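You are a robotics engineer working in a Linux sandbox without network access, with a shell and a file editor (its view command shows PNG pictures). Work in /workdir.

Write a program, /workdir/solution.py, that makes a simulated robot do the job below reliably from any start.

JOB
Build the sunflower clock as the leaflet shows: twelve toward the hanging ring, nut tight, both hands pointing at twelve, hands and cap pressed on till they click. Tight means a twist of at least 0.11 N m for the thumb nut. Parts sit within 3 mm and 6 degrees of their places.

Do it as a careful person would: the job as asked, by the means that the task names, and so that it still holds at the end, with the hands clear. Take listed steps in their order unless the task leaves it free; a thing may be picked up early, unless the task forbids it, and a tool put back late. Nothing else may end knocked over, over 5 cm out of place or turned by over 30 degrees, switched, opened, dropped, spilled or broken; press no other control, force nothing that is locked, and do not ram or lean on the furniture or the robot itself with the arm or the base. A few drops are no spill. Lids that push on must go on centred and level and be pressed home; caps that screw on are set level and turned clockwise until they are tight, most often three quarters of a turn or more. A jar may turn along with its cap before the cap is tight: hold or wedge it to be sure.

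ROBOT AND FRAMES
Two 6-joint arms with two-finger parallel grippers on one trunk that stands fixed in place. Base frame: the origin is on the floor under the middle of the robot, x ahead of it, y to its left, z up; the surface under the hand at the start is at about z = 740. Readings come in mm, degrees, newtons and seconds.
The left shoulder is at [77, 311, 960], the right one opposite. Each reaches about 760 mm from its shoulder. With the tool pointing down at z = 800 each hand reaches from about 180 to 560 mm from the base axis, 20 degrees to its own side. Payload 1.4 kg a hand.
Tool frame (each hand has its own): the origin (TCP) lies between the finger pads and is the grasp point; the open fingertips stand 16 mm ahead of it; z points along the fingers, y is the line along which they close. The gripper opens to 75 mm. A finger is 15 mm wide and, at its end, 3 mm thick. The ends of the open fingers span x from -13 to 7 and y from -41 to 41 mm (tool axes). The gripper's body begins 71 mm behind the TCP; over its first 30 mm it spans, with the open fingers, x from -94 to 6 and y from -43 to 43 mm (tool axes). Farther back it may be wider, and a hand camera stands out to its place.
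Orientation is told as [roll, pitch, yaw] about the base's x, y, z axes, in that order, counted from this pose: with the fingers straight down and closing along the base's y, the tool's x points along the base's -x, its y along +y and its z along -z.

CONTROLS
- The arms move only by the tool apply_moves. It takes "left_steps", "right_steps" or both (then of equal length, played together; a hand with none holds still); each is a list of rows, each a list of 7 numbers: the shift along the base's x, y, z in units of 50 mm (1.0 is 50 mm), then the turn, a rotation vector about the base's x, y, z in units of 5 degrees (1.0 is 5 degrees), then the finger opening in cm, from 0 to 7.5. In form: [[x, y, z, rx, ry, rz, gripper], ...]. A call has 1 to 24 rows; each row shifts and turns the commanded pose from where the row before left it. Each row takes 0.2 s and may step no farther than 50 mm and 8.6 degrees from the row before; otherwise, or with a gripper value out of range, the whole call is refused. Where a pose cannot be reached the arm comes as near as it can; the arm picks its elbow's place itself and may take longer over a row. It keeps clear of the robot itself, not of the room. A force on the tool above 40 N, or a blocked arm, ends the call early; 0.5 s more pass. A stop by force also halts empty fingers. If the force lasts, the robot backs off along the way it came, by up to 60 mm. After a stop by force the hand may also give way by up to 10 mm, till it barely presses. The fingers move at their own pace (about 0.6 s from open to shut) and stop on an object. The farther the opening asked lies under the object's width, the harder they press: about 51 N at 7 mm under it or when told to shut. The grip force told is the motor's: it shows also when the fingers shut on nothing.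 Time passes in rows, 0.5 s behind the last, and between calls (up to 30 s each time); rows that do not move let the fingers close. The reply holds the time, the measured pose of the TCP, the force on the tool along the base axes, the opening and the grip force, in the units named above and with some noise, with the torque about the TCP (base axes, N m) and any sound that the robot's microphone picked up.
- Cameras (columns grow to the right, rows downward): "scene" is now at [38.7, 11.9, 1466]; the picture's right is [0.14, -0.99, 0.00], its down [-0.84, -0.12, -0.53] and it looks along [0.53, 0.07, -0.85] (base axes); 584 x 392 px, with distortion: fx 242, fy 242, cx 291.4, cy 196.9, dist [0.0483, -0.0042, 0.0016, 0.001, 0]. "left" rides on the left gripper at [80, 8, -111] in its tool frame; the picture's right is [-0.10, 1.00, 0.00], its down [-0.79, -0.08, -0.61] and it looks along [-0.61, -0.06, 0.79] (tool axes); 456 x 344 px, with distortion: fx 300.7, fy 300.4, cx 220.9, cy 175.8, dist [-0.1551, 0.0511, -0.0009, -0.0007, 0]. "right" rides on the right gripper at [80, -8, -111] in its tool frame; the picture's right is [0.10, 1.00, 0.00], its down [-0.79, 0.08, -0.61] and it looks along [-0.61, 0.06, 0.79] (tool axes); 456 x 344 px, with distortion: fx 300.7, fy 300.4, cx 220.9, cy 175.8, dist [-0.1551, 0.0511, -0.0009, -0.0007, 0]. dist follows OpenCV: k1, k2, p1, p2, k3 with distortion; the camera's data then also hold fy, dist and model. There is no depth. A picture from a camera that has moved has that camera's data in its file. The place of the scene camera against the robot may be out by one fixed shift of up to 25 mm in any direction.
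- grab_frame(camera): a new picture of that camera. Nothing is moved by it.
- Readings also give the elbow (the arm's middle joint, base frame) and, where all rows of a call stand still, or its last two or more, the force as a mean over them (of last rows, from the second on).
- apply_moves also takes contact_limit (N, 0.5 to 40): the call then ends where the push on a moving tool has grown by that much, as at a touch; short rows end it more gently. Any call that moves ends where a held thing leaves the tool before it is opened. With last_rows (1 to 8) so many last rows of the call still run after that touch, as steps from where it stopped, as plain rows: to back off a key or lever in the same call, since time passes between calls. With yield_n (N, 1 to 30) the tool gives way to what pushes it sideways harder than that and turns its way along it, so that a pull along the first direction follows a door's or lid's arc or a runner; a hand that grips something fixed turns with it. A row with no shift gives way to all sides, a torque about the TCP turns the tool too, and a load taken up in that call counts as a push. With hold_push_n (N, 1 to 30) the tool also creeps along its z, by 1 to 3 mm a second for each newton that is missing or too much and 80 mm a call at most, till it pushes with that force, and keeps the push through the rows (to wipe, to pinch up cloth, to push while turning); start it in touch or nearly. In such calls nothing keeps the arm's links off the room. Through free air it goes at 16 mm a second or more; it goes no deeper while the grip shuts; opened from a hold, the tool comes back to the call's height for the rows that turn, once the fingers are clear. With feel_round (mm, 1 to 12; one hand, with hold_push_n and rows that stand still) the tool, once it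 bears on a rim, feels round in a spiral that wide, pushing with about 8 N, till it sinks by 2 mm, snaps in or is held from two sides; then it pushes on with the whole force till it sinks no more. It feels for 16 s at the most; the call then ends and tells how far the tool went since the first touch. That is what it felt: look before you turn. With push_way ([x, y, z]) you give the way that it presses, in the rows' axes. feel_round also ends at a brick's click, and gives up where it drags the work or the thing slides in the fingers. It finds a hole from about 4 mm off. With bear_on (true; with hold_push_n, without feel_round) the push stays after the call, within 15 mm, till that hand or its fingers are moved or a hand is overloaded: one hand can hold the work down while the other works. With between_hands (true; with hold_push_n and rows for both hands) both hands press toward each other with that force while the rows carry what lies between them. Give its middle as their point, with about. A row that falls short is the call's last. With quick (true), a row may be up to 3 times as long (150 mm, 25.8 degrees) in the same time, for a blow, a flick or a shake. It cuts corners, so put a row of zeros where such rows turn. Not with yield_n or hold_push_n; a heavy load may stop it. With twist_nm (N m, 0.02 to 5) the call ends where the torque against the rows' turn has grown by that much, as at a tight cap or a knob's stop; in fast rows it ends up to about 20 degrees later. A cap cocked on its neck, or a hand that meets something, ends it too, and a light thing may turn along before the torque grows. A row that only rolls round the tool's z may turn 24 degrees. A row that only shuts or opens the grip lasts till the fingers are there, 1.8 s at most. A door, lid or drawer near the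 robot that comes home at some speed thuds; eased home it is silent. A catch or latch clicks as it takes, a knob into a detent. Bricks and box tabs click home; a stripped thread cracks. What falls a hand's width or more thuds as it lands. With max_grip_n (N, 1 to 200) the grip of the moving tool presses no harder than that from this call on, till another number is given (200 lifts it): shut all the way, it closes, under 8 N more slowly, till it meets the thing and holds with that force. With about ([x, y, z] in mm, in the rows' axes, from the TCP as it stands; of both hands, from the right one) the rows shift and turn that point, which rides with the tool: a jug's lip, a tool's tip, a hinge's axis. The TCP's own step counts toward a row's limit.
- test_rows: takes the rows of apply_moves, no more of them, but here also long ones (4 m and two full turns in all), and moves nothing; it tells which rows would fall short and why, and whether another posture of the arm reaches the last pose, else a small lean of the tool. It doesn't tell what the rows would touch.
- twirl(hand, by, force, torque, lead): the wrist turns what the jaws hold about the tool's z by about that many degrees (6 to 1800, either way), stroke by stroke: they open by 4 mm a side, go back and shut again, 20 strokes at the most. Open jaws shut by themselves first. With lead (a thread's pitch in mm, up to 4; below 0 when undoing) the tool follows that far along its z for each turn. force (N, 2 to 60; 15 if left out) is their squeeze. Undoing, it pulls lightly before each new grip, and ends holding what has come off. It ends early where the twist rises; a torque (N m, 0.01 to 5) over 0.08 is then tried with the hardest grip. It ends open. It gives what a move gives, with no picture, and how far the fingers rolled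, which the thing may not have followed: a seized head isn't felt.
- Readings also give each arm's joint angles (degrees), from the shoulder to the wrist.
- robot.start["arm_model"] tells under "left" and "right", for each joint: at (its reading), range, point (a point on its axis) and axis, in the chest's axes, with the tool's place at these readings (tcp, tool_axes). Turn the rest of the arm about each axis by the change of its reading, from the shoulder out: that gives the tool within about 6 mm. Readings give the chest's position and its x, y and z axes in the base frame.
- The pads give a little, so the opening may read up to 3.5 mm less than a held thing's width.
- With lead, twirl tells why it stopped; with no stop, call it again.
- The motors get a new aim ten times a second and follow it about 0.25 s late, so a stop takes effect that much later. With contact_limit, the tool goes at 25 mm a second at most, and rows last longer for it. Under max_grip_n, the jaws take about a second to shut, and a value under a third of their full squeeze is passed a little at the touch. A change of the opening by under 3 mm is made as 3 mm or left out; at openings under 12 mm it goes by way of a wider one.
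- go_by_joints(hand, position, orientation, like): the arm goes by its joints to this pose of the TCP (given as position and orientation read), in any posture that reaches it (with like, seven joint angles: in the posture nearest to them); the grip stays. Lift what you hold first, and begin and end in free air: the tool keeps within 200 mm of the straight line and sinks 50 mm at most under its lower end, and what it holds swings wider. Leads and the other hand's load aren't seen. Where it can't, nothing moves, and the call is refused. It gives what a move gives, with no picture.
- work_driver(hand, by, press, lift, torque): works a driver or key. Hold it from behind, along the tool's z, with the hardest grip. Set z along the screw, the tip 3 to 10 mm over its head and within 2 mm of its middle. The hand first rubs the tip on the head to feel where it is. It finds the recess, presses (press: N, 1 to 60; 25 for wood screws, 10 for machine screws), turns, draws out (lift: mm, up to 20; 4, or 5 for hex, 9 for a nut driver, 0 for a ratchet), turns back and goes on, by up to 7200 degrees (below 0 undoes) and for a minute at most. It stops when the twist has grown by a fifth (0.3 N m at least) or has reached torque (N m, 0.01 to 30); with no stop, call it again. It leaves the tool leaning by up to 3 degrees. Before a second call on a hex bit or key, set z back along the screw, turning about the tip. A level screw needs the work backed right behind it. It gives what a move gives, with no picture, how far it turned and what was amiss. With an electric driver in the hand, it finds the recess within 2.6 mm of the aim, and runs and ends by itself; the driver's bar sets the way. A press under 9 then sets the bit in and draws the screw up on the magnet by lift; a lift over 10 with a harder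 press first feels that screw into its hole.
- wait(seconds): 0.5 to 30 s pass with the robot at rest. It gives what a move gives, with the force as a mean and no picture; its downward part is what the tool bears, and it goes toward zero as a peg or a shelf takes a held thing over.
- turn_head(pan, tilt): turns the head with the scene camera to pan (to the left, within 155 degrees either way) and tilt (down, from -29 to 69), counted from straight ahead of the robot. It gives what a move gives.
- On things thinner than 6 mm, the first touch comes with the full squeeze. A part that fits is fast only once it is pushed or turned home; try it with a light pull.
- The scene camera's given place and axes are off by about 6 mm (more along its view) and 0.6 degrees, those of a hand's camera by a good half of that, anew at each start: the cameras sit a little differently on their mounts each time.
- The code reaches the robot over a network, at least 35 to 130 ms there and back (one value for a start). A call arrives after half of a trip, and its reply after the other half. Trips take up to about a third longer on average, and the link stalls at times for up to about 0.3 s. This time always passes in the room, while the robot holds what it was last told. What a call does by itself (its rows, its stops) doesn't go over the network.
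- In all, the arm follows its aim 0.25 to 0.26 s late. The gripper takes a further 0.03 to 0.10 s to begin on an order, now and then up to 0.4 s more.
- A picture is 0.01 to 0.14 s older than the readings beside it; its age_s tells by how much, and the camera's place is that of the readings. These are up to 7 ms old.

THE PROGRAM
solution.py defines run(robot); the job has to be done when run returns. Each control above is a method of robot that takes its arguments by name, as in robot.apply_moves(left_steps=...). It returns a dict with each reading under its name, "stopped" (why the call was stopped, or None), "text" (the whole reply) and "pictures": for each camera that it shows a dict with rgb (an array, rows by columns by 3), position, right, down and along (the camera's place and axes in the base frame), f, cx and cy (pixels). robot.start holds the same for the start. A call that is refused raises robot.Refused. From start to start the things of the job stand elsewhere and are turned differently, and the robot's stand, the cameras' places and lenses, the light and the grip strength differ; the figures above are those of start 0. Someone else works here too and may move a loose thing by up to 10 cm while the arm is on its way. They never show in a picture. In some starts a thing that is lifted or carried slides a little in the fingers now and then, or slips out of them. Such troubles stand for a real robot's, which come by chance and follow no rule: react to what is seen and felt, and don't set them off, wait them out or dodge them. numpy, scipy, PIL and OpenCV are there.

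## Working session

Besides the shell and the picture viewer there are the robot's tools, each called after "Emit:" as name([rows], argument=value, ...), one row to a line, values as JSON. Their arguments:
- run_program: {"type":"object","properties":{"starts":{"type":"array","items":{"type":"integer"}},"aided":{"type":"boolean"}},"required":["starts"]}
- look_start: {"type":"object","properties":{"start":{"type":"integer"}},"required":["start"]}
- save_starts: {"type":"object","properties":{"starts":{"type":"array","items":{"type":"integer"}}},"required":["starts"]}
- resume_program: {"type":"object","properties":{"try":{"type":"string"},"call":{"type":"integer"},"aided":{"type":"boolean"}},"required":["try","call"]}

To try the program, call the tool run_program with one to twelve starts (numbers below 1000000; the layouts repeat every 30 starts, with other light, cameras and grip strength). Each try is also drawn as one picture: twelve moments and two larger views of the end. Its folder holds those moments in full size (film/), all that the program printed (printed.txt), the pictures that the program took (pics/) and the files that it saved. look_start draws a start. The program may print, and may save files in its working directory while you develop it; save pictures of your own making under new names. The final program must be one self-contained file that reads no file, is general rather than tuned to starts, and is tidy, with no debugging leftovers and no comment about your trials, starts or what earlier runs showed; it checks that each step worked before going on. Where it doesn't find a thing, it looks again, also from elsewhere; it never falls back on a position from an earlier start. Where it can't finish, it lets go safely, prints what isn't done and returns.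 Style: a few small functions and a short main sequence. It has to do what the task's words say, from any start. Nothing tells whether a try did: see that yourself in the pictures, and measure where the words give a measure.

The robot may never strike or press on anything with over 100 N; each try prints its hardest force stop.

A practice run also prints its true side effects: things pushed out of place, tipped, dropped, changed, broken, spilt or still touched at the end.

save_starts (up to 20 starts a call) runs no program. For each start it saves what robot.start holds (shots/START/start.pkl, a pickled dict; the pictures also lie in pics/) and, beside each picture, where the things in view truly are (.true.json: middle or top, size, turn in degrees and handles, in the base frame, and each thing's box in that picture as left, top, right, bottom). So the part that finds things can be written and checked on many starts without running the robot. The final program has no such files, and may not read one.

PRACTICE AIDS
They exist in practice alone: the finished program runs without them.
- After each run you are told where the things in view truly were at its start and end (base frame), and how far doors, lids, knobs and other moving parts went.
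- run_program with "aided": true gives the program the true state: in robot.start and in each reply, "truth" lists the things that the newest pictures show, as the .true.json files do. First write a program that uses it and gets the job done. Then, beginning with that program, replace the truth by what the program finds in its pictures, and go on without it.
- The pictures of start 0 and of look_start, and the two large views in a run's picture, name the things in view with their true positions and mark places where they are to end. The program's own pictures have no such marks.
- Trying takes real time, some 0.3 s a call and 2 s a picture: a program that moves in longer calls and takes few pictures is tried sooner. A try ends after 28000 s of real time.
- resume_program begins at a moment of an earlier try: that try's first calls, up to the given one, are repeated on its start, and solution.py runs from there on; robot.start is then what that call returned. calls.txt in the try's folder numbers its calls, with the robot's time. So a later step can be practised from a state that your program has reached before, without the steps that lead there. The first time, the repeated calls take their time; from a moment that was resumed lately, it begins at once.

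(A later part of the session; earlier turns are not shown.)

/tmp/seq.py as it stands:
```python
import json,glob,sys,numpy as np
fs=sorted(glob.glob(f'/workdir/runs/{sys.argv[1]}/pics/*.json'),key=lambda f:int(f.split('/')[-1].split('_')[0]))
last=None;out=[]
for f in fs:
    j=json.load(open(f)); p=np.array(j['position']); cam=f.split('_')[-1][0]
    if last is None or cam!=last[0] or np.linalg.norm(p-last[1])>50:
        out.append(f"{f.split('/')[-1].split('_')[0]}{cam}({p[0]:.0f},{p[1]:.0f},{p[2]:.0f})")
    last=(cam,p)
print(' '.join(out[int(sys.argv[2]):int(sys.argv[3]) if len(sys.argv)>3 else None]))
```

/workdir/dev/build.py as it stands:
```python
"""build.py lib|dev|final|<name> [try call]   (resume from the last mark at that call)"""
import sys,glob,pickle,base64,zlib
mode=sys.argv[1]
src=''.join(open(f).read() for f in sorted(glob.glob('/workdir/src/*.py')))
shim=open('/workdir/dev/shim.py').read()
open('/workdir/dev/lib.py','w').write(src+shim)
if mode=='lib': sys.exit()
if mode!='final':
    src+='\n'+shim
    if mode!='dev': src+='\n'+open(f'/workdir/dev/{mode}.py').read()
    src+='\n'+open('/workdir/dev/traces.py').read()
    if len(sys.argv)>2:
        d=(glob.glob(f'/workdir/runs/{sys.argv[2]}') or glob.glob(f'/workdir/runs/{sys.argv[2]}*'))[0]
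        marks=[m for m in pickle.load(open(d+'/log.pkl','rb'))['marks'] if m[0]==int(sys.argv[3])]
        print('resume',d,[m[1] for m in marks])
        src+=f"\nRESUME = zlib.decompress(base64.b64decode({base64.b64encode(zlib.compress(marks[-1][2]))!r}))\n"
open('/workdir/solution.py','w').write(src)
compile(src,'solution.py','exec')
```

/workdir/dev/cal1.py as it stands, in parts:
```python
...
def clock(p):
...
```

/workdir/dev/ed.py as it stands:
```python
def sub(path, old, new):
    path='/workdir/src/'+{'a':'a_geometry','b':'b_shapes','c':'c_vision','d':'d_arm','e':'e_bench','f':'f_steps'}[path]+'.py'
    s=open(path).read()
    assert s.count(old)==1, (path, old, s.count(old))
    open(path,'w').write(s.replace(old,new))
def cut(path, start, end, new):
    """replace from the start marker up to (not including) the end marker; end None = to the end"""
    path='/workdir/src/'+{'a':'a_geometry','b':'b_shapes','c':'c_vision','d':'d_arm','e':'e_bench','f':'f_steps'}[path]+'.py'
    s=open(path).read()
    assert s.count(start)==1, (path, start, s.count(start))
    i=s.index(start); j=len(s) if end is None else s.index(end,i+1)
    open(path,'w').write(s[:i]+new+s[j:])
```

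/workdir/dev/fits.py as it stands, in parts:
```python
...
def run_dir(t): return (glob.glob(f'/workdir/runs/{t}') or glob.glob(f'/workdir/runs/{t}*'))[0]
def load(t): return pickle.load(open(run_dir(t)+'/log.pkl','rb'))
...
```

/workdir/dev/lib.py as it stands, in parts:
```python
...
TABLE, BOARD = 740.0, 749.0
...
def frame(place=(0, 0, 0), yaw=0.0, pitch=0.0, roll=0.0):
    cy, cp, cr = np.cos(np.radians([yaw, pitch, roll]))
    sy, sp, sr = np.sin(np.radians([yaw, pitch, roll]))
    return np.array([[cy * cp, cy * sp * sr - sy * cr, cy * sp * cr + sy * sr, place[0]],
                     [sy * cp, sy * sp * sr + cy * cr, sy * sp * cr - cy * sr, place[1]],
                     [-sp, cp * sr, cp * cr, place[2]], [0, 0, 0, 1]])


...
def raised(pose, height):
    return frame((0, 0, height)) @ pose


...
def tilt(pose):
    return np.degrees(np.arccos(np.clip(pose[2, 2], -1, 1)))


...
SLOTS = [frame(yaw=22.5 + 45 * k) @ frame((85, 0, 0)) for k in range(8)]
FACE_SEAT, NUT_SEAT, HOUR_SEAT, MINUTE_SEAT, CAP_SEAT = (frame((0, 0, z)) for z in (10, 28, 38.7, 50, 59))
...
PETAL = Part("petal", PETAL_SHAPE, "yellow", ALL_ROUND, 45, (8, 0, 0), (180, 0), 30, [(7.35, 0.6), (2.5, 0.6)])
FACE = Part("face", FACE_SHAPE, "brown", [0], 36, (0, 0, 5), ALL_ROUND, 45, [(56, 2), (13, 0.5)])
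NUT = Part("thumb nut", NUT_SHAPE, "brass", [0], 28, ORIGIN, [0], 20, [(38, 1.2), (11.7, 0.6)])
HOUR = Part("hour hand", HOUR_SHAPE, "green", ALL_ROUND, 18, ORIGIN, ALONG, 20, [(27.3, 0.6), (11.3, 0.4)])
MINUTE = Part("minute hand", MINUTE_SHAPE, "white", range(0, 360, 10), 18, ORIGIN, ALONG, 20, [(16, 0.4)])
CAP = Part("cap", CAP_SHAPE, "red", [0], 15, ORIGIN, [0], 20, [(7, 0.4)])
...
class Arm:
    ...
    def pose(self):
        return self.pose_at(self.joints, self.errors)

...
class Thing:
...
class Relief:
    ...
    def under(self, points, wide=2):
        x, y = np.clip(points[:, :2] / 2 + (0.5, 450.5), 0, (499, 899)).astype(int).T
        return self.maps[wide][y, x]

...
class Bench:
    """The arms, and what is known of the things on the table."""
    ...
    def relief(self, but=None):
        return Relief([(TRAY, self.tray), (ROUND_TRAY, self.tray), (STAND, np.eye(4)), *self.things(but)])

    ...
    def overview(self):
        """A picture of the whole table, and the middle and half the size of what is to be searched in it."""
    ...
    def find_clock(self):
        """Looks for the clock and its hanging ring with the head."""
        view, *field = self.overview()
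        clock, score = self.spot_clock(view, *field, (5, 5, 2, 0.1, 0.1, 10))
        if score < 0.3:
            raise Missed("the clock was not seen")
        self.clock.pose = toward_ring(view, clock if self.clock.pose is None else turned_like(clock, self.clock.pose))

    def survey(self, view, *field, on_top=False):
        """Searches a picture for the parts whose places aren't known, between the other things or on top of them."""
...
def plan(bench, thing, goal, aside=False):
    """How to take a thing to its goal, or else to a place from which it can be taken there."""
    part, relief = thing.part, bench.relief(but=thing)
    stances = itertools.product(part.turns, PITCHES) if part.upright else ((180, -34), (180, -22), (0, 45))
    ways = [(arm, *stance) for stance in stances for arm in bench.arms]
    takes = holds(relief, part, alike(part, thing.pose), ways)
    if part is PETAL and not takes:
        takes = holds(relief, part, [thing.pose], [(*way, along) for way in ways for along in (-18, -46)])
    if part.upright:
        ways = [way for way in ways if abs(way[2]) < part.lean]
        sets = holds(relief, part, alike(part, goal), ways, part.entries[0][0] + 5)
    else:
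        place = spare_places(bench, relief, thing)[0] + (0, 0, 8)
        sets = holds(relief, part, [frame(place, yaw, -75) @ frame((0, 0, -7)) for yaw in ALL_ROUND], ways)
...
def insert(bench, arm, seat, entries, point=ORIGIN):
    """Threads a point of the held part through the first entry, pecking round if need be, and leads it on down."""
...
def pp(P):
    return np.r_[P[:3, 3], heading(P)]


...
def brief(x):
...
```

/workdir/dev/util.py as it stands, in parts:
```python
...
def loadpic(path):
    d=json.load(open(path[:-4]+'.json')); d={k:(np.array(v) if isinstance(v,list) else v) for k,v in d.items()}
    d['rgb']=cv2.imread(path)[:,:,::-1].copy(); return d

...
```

```bash
cd /workdir/dev; cat util.py | head -30; cat > redo.py <<'EOF'
"""redo.py try scene_picture_number ... : survey a scene picture offline and plan for each thing"""
import sys;sys.path.insert(0,'/workdir/dev')
from fits import *
def offline(t,n):
    d=run_dir(t)
    class R:
        start=pickle.load(open('/workdir/shots/0/start.pkl','rb'))
        def grab_frame(self,camera): return dict(pictures=dict(scene=loadpic(f'{d}/pics/{n:03d}_scene.png')))
    b=Bench(R());b.use=lambda a:None
    return b
if __name__=='__main__':
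  for n in map(int,sys.argv[2:]):
    b=offline(sys.argv[1],n)
    if n>500: b.mounted=[Thing(PETAL,s) for s in SLOTS]+[Thing(FACE,FACE_SEAT)]
    try: b.find_clock()
    except Missed as e: print(e)
    b.survey(*b.overview())
    print(n,'tray',pp(b.tray),'clock',pp(b.clock.pose))
    for th in list(b.loose):
        s=brief(th)+' tilt %.1f'%tilt(th.pose)
        seat={NUT.name:NUT_SEAT,HOUR.name:HOUR_SEAT,MINUTE.name:MINUTE_SEAT,CAP.name:CAP_SEAT}.get(th.part.name)
        if seat is None: continue
        try: print('  ',s,brief(plan(b,th,frame(b.work_spot)@seat)))
        except Missed as e: print('  ',s,e)
EOF
python3 redo.py 053_start204 41 846 915 948 991
```

```text
import sys,json,pickle,cv2,numpy as np
sys.path.insert(0,'/workdir/dev')
np.set_printoptions(precision=2,suppress=True,linewidth=170)
def loadpic(path):
    d=json.load(open(path[:-4]+'.json')); d={k:(np.array(v) if isinstance(v,list) else v) for k,v in d.items()}
    d['rgb']=cv2.imread(path)[:,:,::-1].copy(); return d

def draw(view,shape,pose,s=2,im=None,crop=0):
    import lib
    if im is None: im=cv2.resize((view.rgb[:,:,::-1]*255).astype(np.uint8),None,fx=s,fy=s,interpolation=cv2.INTER_CUBIC)
    m,c,px,n=lib.outline(view,shape,pose)
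    if len(m):
        off,sure=lib.find_edges(view,c,px,n,2)
        for u,o,w in zip(px,off,sure):
            cv2.circle(im,tuple(np.int32(((u+.5)*s-.5)*16)),12,(255,0,0) if w>.2 and abs(o)<1 else (255,0,255),-1,cv2.LINE_AA,4)
    if crop:
        u=np.int32(view.project(pose[:3,3])*s);im=cv2.copyMakeBorder(im,crop,crop,crop,crop,0);u=np.clip(u,0,np.array(im.shape[1::-1])-2*crop);im=im[u[1]:u[1]+2*crop,u[0]:u[0]+2*crop]
    return im
def sheet(ims,cols,out='/tmp/a.png'):
    H=max(i.shape[0] for i in ims);W=max(i.shape[1] for i in ims);M=np.zeros((-(-len(ims)//cols)*H,cols*W,3),np.uint8)
    for k,i in enumerate(ims): M[k//cols*H:k//cols*H+i.shape[0],k%cols*W:k%cols*W+i.shape[1]]=i
    cv2.imwrite(out,M)Traceback (most recent call last):
  File "/workdir/dev/redo.py", line 15, in <module>
    try: b.find_clock()
         ~~~~~~~~~~~~^^
  File "/workdir/dev/lib.py", line 848, in find_clock
    view, *field = self.overview()
                   ~~~~~~~~~~~~~^^
  File "/workdir/dev/lib.py", line 836, in overview
    picture = self.robot.grab_frame(camera="scene")["pictures"]["scene"]
              ~~~~~~~~~~~~~~~~~~~~~^^^^^^^^^^^^^^^^
  File "/workdir/dev/redo.py", line 8, in grab_frame
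    def grab_frame(self,camera): return dict(pictures=dict(scene=loadpic(f'{d}/pics/{n:03d}_scene.png')))
                                                                 ~~~~~~~^^^^^^^^^^^^^^^^^^^^^^^^^^^^^^^
  File "/workdir/dev/util.py", line 5, in loadpic
    d=json.load(open(path[:-4]+'.json')); d={k:(np.array(v) if isinstance(v,list) else v) for k,v in d.items()}
                ~~~~^^^^^^^^^^^^^^^^^^^
FileNotFoundError: [Errno 2] No such file or directory: '/workdir/runs/053_start204/pics/041_scene.json'
```

```bash
cd /workdir/dev; ls ../runs/053_start204/pics/*scene.png | head -6; python3 redo.py 053_start204 $(ls ../runs/053_start204/pics/*scene.png | xargs -n1 basename | cut -d_ -f1 | sort -n | sed -n '3,12p')
```

```text
../runs/053_start204/pics/000_scene.png
../runs/053_start204/pics/005_scene.png
../runs/053_start204/pics/043_scene.png
../runs/053_start204/pics/044_scene.png
../runs/053_start204/pics/045_scene.png
../runs/053_start204/pics/1001_scene.png
43 tray [558.2 108.4 749.   -0.1] clock [553.2 108.7 775.    0. ]
   hour hand[ 442.8 -227.1  748.7   -0.9] tilt 0.0 set R tool[ 440.3 -227.1  765.8   -0.9] lean 16 to[445.2  45.  811.7   0. ]
   minute hand[ 560.6 -255.2  749.1    3.8] tilt 0.0 set R tool[ 558.2 -255.4  766.1    3.8] lean 16 to[445.2  45.  823.    0. ]
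   cap[475.6 493.6 748.3  -0.3] tilt 0.0 set L tool[474.9 493.2 765.1  29.7] lean 10 to[445.2  45.  832.  -30. ]
   thumb nut[521.  521.5 742.2   0. ] tilt 0.8 the thumb nut is out of reach
44 tray [558.2 108.4 749.   -0.1] clock [553.2 108.7 774.9   0.1]
   hour hand[ 442.7 -227.3  748.7   -0.4] tilt 0.0 set R tool[ 440.2 -227.3  765.8   -0.4] lean 16 to[445.2  45.  811.7   0. ]
   minute hand[ 560.2 -255.   749.6    3.7] tilt 0.0 set R tool[ 557.7 -255.1  766.6    3.7] lean 16 to[445.2  45.  823.    0. ]
   cap[475.6 493.6 748.3  -0.3] tilt 0.0 set L tool[474.9 493.2 765.1  29.7] lean 10 to[445.2  45.  832.  -30. ]
   thumb nut[521.  521.4 742.2   0. ] tilt 1.1 the thumb nut is out of reach
45 tray [558.2 108.4 749.   -0.1] clock [553.2 108.7 775.    0. ]
   hour hand[ 442.6 -227.5  748.7   -0.1] tilt 0.0 set R tool[ 440.1 -227.5  765.8   -0.1] lean 16 to[445.2  45.  811.7   0. ]
   minute hand[ 560.6 -255.2  749.1    3.7] tilt 0.0 set R tool[ 558.2 -255.3  766.1    3.7] lean 16 to[445.2  45.  823.    0. ]
   cap[475.6 493.6 748.3  -0.3] tilt 0.0 set L tool[474.9 493.2 765.1  29.7] lean 10 to[445.2  45.  832.  -30. ]
   thumb nut[520.9 521.5 742.3   0. ] tilt 1.1 the thumb nut is out of reach
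173 tray [558.  108.4 749.   -0.1] clock [447.3  50.2 775.    2.1]
   hour hand[ 442.9 -226.8  748.7   -1.6] tilt 0.0 set R tool[ 440.4 -226.7  765.8   -1.5] lean 16 to[445.   45.  811.7   0. ]
   minute hand[ 560.6 -255.1  749.1    3.6] tilt 0.0 set R tool[ 558.1 -255.3  766.1    3.6] lean 16 to[445.  45. 823.   0.]
   side[473.7 492.4 747.7 151.2] tilt 0.0 move L tool[467.3 495.9 764.5 -28.9] lean 34 to[473.2 490.  755.2 105. ]
   thumb nut[521.  521.4 742.3   0. ] tilt 1.2 the thumb nut is out of reach
503 tray [558.2 108.3 749.   -0.1] clock [ 604.  -125.2  771.5   -0.1]
   hour hand[ 442.7 -227.5  748.7   -0.2] tilt 0.0 set R tool[ 440.3 -227.5  765.8   -0.2] lean 16 to[445.2  45.  811.7   0. ]
   cap[475.7 493.7 748.3  -0.3] tilt 0.0 set L tool[475.  493.3 765.1  29.7] lean 10 to[445.2  45.  832.  -30. ]
   thumb nut[520.6 522.2 742.5   0.1] tilt 1.3 the thumb nut is out of reach
846 tray [558.3 108.5 749.   -0. ] clock [ 604.1 -125.   771.4   -0.3]
   hour hand[ 442.9 -226.8  748.7   -1.7] tilt 0.0 set R tool[ 440.4 -226.7  765.7   -1.7] lean 16 to[445.3  45.  811.7   0. ]
   cap[475.8 493.8 748.3  -0.2] tilt 0.0 set L tool[475.1 493.4 765.1  29.8] lean 10 to[445.3  45.  832.  -30. ]
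   thumb nut[520.9 522.2 742.6   0.1] tilt 1.5 move L tool[516.8 529.4 759.2 -59.7] lean 39 to[475.  438.5 749.   15. ]
915 tray [558.3 108.5 749.   -0. ] clock [448.9  50.  773.7   2.1]
   hour hand[ 442.5 -227.7  748.7    0.2] tilt 0.0 set R tool[ 440.1 -227.7  765.7    0.2] lean 16 to[445.3  45.  811.7   0. ]
   minute hand[ 561.  -255.1  749.1    3.6] tilt 0.0 set R tool[ 558.5 -255.2  766.2    3.6] lean 16 to[445.3  45.  823.    0. ]
   cap[475.8 493.8 748.4  -0.2] tilt 0.0 set L tool[475.1 493.4 765.2  29.8] lean 10 to[445.3  45.  832.  -30. ]
   thumb nut[520.9 522.2 742.6   0.1] tilt 1.4 the thumb nut is out of reach
948 tray [558.3 108.5 749.   -0. ] clock [448.9  50.  773.7   2.2]
   hour hand[ 442.6 -227.6  748.7   -0. ] tilt 0.0 set R tool[ 440.1 -227.6  765.7   -0. ] lean 16 to[445.3  45.  811.7   0. ]
   minute hand[ 561.  -255.1  749.1    3.5] tilt 0.0 set R tool[ 558.5 -255.2  766.2    3.5] lean 16 to[445.3  45.  823.    0. ]
   cap[475.8 493.9 748.4  -0.2] tilt 0.0 set L tool[475.1 493.4 765.2  29.8] lean 10 to[445.3  45.  832.  -30. ]
   thumb nut[520.9 522.1 742.6   0.1] tilt 1.5 move L tool[516.8 529.4 759.2 -59.7] lean 39 to[475.  438.5 749.   15. ]
958 tray [558.3 108.4 749.   -0. ] clock [448.9  50.  773.7   1.8]
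   hour hand[ 442.7 -227.6  748.7    0.1] tilt 0.0 set R tool[ 440.2 -227.6  765.7    0.1] lean 16 to[445.3  45.  811.7   0. ]
   minute hand[ 561.  -255.   749.1    3.5] tilt 0.0 set R tool[ 558.5 -255.2  766.2    3.5] lean 16 to[445.3  45.  823.    0. ]
   cap[475.8 493.9 748.4  -0.2] tilt 0.0 set L tool[475.1 493.5 765.2  29.8] lean 10 to[445.3  45.  832.  -30. ]
   thumb nut[520.9 522.2 742.6   0.1] tilt 1.4 the thumb nut is out of reach
991 tray [558.4 108.4 749.   -0. ] clock [448.9  50.  773.7   2.2]
   hour hand[ 442.8 -227.1  748.7   -1.2] tilt 0.0 set R tool[ 440.3 -227.   765.7   -1.2] lean 16 to[445.4  45.  811.7   0. ]
   minute hand[ 561.  -255.   749.1    3.5] tilt 0.0 set R tool[ 558.5 -255.2  766.2    3.5] lean 16 to[445.4  45.  823.    0. ]
   side[474.1 493.2 747.9 121.3] tilt 0.0 move L tool[470.4 499.4 764.7 -58.7] lean 34 to[473.2 490.  755.2 105. ]
   thumb nut[520.9 522.2 742.6   0.1] tilt 1.5 move L tool[516.8 529.4 759.2 -59.8] lean 39 to[475.  438.4 749.   15. ]
```

```bash
cd /workdir/dev; python3 /tmp/seq.py 053_start203 -34; ls ../runs/053_start203/pics/*scene.png | xargs -n1 basename | cut -d_ -f1 | sort -n | tr '\n' ' '; python3 redo.py 053_start203 $(ls ../runs/053_start203/pics/*scene.png | xargs -n1 basename | cut -d_ -f1 | sort -n | sed -n '5,9p')
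```

```text
699r(569,-259,825) 715r(309,100,909) 759l(400,474,931) 761l(405,477,880) 776l(364,102,968) 820l(246,195,1038) 823l(512,128,962) 828l(406,-42,917) 1024r(333,-235,933) 1026r(344,-237,879) 1046r(466,-339,924) 1048r(468,-327,874) 1060r(408,-62,962) 1110r(451,-266,936) 1113r(456,-264,883) 1130r(512,-354,925) 1139l(244,194,1032) 1142s(39,8,1466) 1145l(237,169,1075) 1148l(284,289,1076) 1151l(265,399,1075) 1156r(231,-163,1070) 1159r(273,-291,1073) 1162r(253,-402,1070) 1167l(322,140,1036) 1172r(327,-65,1037) 1175s(39,8,1466) 1178r(518,-359,929) 1180r(512,-341,877) 1192r(407,-59,963) 1326l(354,422,938) 1328l(363,425,886) 1340l(367,102,976) 1372l(245,194,1038)
000 007 044 045 046 691 1142 1175 46 tray [560.5  99.3 749.    0. ] clock [533.  108.4 774.4 -89. ]
   hour hand[ 444.8 -236.6  748.7   -0.2] tilt 0.0 move R tool[ 444.  -236.6  765.5   -0.2] lean 10 to[ 445.  -230.7  749.   -60. ]
   minute hand[ 562.2 -264.1  749.5    1. ] tilt 0.0 move R tool[ 561.4 -264.1  766.3    1. ] lean 10 to[ 310.  -125.7  740.    30. ]
   cap[445.3 462.6 748.5  -0.2] tilt 0.0 set L tool[444.6 462.2 765.3  29.8] lean 10 to[447.5  45.  832.  -30. ]
   thumb nut[488.4 518.6 743.5  -0.1] tilt 0.7 set L tool[487.8 518.1 760.3  29.8] lean 10 to[447.5  45.  801.  -30. ]
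691 tray [560.3  99.4 749.    0. ] clock [ 605.2 -134.2  771.5   -0. ]
   hour hand[ 445.2 -236.9  748.3   -0.7] tilt 0.0 move R tool[ 444.3 -236.9  765.1   -0.7] lean 10 to[ 310.  -125.6  740.     0. ]
   cap[445.6 462.6 748.6  -0.2] tilt 0.0 set L tool[444.9 462.2 765.4  29.8] lean 10 to[447.3  45.  832.  -30. ]
   thumb nut[488.3 518.6 743.4  -0.1] tilt 0.6 set L tool[487.7 518.2 760.2  29.9] lean 10 to[447.3  45.  801.  -30. ]
1142 tray [560.5  99.4 749.    0.1] clock [444.5  38.6 773.7 -88.5]
   minute hand[ 497.9 -248.4  749.6  -60.6] tilt 0.0 set R tool[ 497.4 -242.1  765.5   94.4] lean 16 to[447.5  45.  823.    0. ]
   side[445.6 461.  748.2  30.5] tilt 0.0 drag L tool[428.6 482.  765.   26.3] lean 15 to[ 455.5  435.5  765.  -161.1]
1175 tray [560.6  99.4 749.    0.1] clock [444.5  38.6 773.8 -88.8]
   minute hand[ 498.  -248.4  749.6  -60.6] tilt 0.0 set R tool[ 497.5 -242.1  765.5   94.5] lean 16 to[447.6  45.  823.    0. ]
   side[445.5 461.3 748.2  30.9] tilt 0.0 drag L tool[428.4 482.2 765.   26.3] lean 15 to[ 455.3  435.7  765.  -161.1]
```

```bash
cd /workdir/runs/053_start203/pics; python3 - <<'EOF'
from PIL import Image,ImageDraw
import glob
fs=sorted(glob.glob('*_right.png'),key=lambda f:int(f.split('_')[0]))
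fs=[f for f in fs if 1110<=int(f.split('_')[0])<=1190 and not 1150<int(f.split('_')[0])<1175][:8]
W=Image.new('RGB',(456*4,344*2))
for i,f in enumerate(fs):
    im=Image.open(f).convert('RGB'); ImageDraw.Draw(im).text((5,5),f,fill=(255,0,0)); W.paste(im,(456*(i%4),344*(i//4)))
W.resize((1368,516)).save('/tmp/m.png')
EOF
```

```text
(no output)
```

View /tmp/m.png

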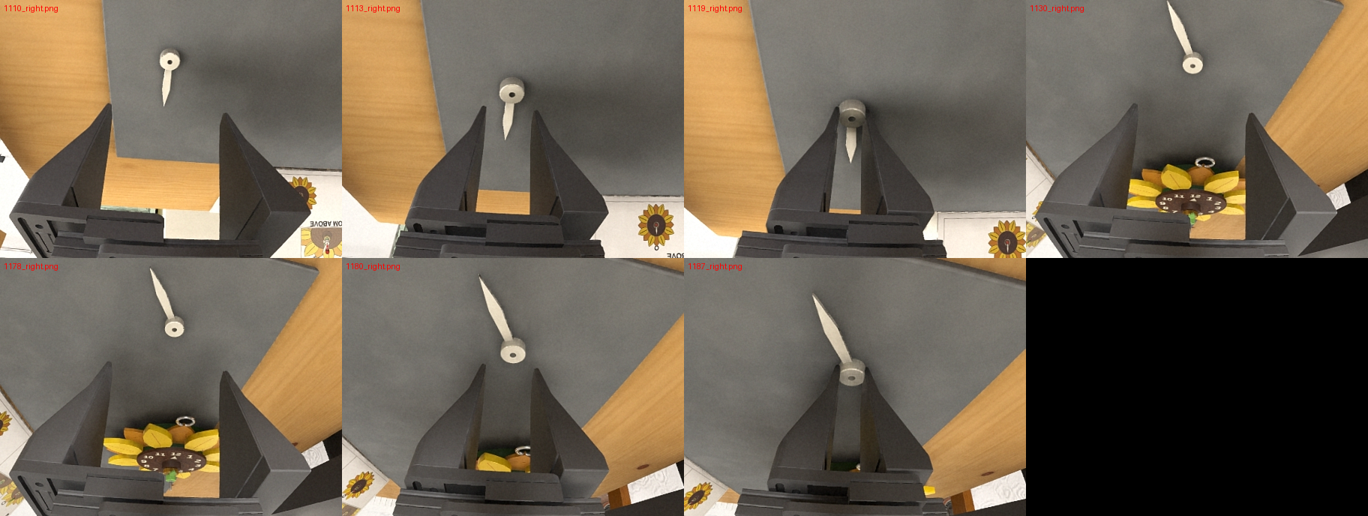

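```bash
cd /workdir/dev; python3 - <<'EOF'
from ed import *
sub('e','''    part, relief = thing.part, bench.relief(but=thing)
    stances =''','''    part, relief = thing.part, bench.relief(but=thing)
    sunk = min(relief.under(thing.pose[None, :3, 3])[0], BOARD) - thing.pose[2, 3]
    thing.pose = raised(thing.pose, max(sunk - 3, 0))  # a camera may see it lower than the ground it lies on
    stances =''')
EOF
python3 build.py lib; python3 redo.py 053_start204 45 915 948 | grep nut; python3 /tmp/seq.py 053_start208 0 40; cat > /tmp/calls.py <<'EOF'
import glob,sys
d='/workdir/runs/'+sys.argv[1]
fs=sorted(glob.glob(d+'/pics/*.png'),key=lambda f:int(f.split('/')[-1].split('_')[0]))
C=[l.split() for l in open(d+'/calls.txt')]
ns=[int(c[0]) for c in C if len(c)>3 and c[3]=='grab_frame']
m={n:f.split('/')[-1][:-4] for n,f in zip(ns,fs[-len(ns):])}
t0=0
for c in C:
    if len(c)>3:
        if int(sys.argv[2])<=int(c[0])<=int(sys.argv[3]): print(c[0],m.get(int(c[0]),c[3][:1]+str(round(float(c[1])-t0,1))),end=' | ')
        t0=float(c[1])
EOF
python3 /tmp/calls.py 053_start208 38 110
```

```text
   minute hand[ 560.6 -255.2  749.1    3.7] tilt 0.0 set R tool[ 558.2 -255.3  766.1    3.7] lean 16 to[445.2  45.  823.    0. ]
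   thumb nut[520.9 521.5 742.3   0. ] tilt 1.1 set L tool[518.7 520.6 763.1  14.7] lean 16 to[445.2  45.  801.  -30. ]
   minute hand[ 561.  -255.1  749.1    3.6] tilt 0.0 set R tool[ 558.5 -255.2  766.2    3.6] lean 16 to[445.3  45.  823.    0. ]
   thumb nut[520.9 522.2 742.6   0.1] tilt 1.4 set L tool[518.8 521.2 763.1  14.7] lean 16 to[445.3  45.  801.  -30. ]
   minute hand[ 561.  -255.1  749.1    3.5] tilt 0.0 set R tool[ 558.5 -255.2  766.2    3.5] lean 16 to[445.3  45.  823.    0. ]
   thumb nut[520.9 522.1 742.6   0.1] tilt 1.5 set L tool[518.8 521.2 763.1  14.7] lean 15 to[445.3  45.  801.  -30. ]
000l(180,473,1083) 000s(38,15,1466) 000r(238,-107,1083) 007s(39,8,1466) 008l(160,445,1098) 011l(198,251,1073) 015l(282,40,1021) 019l(347,197,966) 022l(415,357,960) 023r(159,-447,1095) 030r(260,-133,1072) 033r(464,-167,1018) 037r(378,-39,964) 041r(258,93,960) 045s(39,8,1466) 052r(486,-228,930) 054r(488,-226,880) 077r(239,-103,914) 092l(308,222,1030) 098r(242,-105,916) 102r(302,-138,910) 104r(303,-134,860) 128l(408,121,964) 130l(424,123,911) 145l(304,56,940) 151r(254,-218,909) 167r(503,-152,904) 201r(384,-223,934) 203r(387,-224,880) 217r(359,-150,909) 260l(260,479,886) 262l(275,453,841) 276l(394,70,887) 331l(504,230,936) 333l(501,243,887) 347l(411,53,919) 375l(581,413,948) 377l(578,448,880) 385l(224,206,1038) 389l(549,230,936)
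38 046_scene | 39 047_scene | 40 a10.2 | 41 a0.9 | 42 g0.8 | 43 052_right | 44 a2.4 | 45 054_right | 46 a1.1 | 47 a1.1 | 48 a1.0 | 49 a1.1 | 50 a1.1 | 51 a1.0 | 52 a1.3 | 53 064_right | 54 a1.5 | 55 a5.5 | 56 a2.2 | 57 g0.9 | 58 a1.8 | 59 a1.3 | 60 a1.6 | 61 a6.0 | 62 g0.9 | 63 077_right | 64 a5.1 | 65 a2.2 | 66 a2.7 | 67 a1.0 | 68 a1.3 | 69 a1.2 | 70 a1.9 | 71 a4.3 | 72 g0.8 | 73 a3.3 | 74 g0.8 | 75 092_left | 76 a5.6 | 77 g0.8 | 78 a4.7 | 79 g0.9 | 80 098_right | 81 a4.4 | 82 g0.8 | 83 102_right | 84 a2.3 | 85 104_right | 86 a1.1 | 87 a1.0 | 88 a1.1 | 89 a1.0 | 90 a1.1 | 91 a1.0 | 92 a1.1 | 93 a1.0 | 94 a1.8 | 95 115_right | 96 a1.6 | 97 a5.0 | 98 g0.9 | 99 a1.8 | 100 a1.3 | 101 a1.6 | 102 a4.7 | 103 g0.9 | 104 a4.0 | 105 g0.9 | 106 128_left | 107 a2.2 | 108 130_left | 109 a1.2 | 110 a1.0 | 
```

```bash
cd /workdir; cat > /tmp/sheet.py <<'EOF'
from PIL import Image,ImageDraw
import glob,sys
d='/workdir/runs/'+sys.argv[1]+'/pics/'
fs=[glob.glob(d+'%03d_*.png'%int(n))[0] for n in sys.argv[2:]]
c=min(4,len(fs));r=-(-len(fs)//c)
W=Image.new('RGB',(456*c,344*r))
for i,f in enumerate(fs):
    im=Image.open(f).convert('RGB').resize((456,344)); ImageDraw.Draw(im).text((5,5),f.split('/')[-1],fill=(255,0,0)); W.paste(im,(456*(i%c),344*(i//c)))
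W.resize((342*c,258*r)).save('/tmp/m.png')
EOF
python3 /tmp/sheet.py 053_start208 47 77 98 102 104 115
```

```text
(no output)
```

View /tmp/m.png

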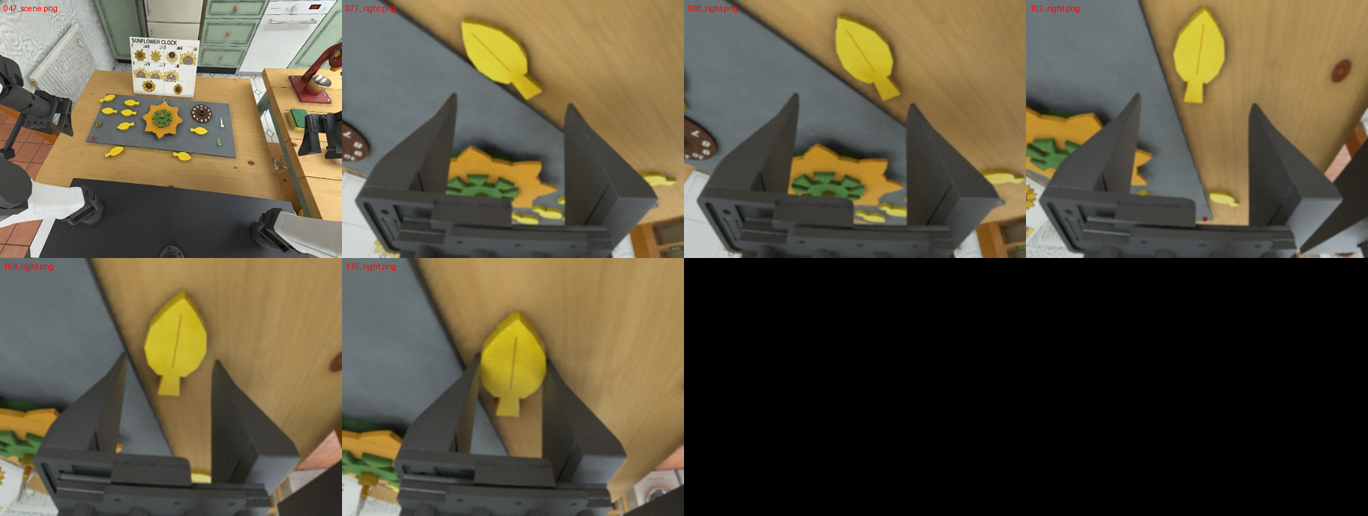

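```bash
cd /workdir; python3 /tmp/seq.py 053_start204 10 75; echo; python3 /tmp/seq.py 053_start200 -26
```

```text
028r(278,-129,1074) 031r(463,-172,1018) 035r(382,-41,966) 038r(274,101,966) 043s(39,8,1466) 049r(257,-65,925) 051r(265,-78,869) 079l(412,116,944) 081l(431,112,896) 092l(321,50,923) 098r(214,-178,922) 101r(229,-169,870) 118r(439,46,922) 159r(397,-211,930) 170l(242,193,1031) 173s(39,8,1466) 176l(231,168,1073) 180l(280,293,1072) 183l(255,403,1073) 187l(312,302,924) 190l(343,380,933) 192l(343,380,882) 216l(454,164,906) 218l(454,186,862) 232l(422,69,884) 285l(302,422,919) 301l(432,50,911) 343l(585,458,972) 347l(498,516,936) 357l(510,314,938) 359l(498,336,887) 373l(440,48,918) 429l(552,416,944) 438l(536,476,931) 453l(372,229,910) 492l(504,523,931) 499l(239,193,1036) 503s(39,8,1466) 506r(411,-218,933) 508r(381,-208,881) 525r(387,-139,910) 611l(523,494,863) 613l(506,493,815) 620l(241,194,1036) 623l(511,489,882) 625l(515,516,822) 645l(559,486,928) 664l(269,125,914) 704l(577,274,869) 707l(538,379,859) 729l(447,373,934) 746l(272,-19,917) 787l(242,190,1034) 792r(272,-40,957) 794r(274,-38,906) 843l(242,193,1031) 846s(39,8,1466) 849r(353,-40,942) 852r(475,-184,886) 854r(500,-177,839) 866r(322,0,920) 912l(246,192,1030) 915s(39,8,1466) 918l(229,167,1074) 921l(282,293,1070)

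746r(357,-35,942) 749r(475,-188,885) 751r(500,-180,840) 764r(314,-3,920) 798l(385,434,932) 800l(378,454,876) 812l(347,97,964) 856l(230,185,1030) 861r(256,-124,1026) 867l(495,124,961) 872l(395,-43,923) 918l(232,186,1028) 921l(494,126,967) 926l(395,-46,921) 1109r(328,-239,931) 1111r(341,-242,877) 1130r(451,-262,959) 1146r(469,43,1017) 1174r(447,-270,932) 1176r(453,-269,880) 1194r(495,-264,960) 1212r(471,50,1013) 1245l(327,355,930) 1247l(334,353,878) 1259l(354,99,970) 1292l(232,185,1029)
```

```bash
cd /workdir; ls runs/053_start200/pics | sed -n 's/_.*png//p' | sort -n | awk '$1>865 && $1<935' | tr '\n' ' '; python3 /tmp/sheet.py 053_start204 159 492 611 613 787 792 794 508; cp /tmp/m.png /tmp/m1.png
```

```text
867 872 888 903 910 918 921 926 
```

View /tmp/m1.png

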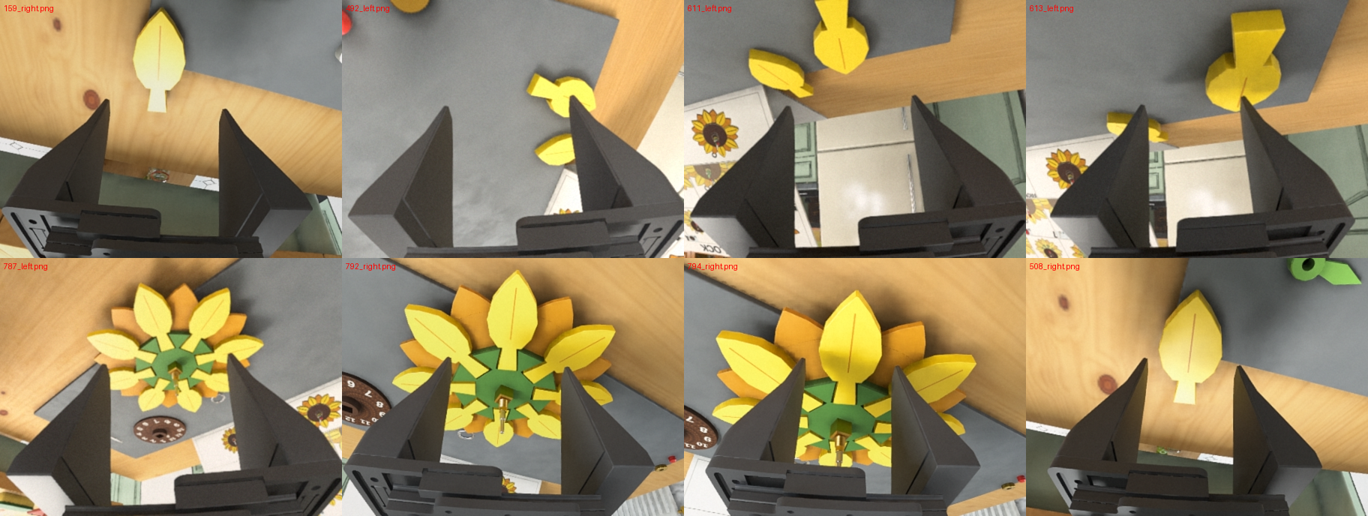

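```bash
cd /workdir/dev; python3 build.py final; cd ..; awk 'length>120{print FILENAME": "FNR}' solution.py; cp solution.py /tmp/final054.py; rm -rf /tmp/src054; cp -r src /tmp/src054; cat dev/verify.py
```

```text
"""verify.py file: lines 'start cx cy yaw | 8 x (x y yaw) | face x y yaw | nut x y | hour x y yaw | minute x y yaw | cap x y'"""
import sys,numpy as np
wrap=lambda a,p=360:(a+p/2)%p-p/2
for l in open(sys.argv[1]):
    if not l.strip(): continue
    g=[np.array(x.split(),float) for x in l.split('|')]
    s,cx,cy,yaw=g[0]; h=np.radians(yaw+90); u=np.exp(1j*h); ax=cx+1j*cy-12*u
    cen=np.mean([ax,g[2][0]+1j*g[2][1],g[3][0]+1j*g[3][1],g[6][0]+1j*g[6][1]])
    P=g[1].reshape(8,3); z=(P[:,0]+1j*P[:,1]-cen)/u
    k=np.round((np.degrees(np.angle(z))-22.5)/45); d=z*np.exp(-1j*np.radians(22.5+45*k))-85
    e=lambda a,r:abs(a[0]+1j*a[1]-cen-r*u)
    print(int(s),'slots',len(set(k%8)),'petal radial',d.real.round(1),'max',abs(d).max().round(1),'yaw',abs(wrap(P[:,2]-yaw-90-22.5-45*k)).max(),
      'face',e(g[2],0).round(1),wrap(g[2][2]-yaw),'hour',e(g[4],15.5).round(1),wrap(g[4][2]-yaw),'min',e(g[5],25.5).round(1),wrap(g[5][2]-yaw))
```

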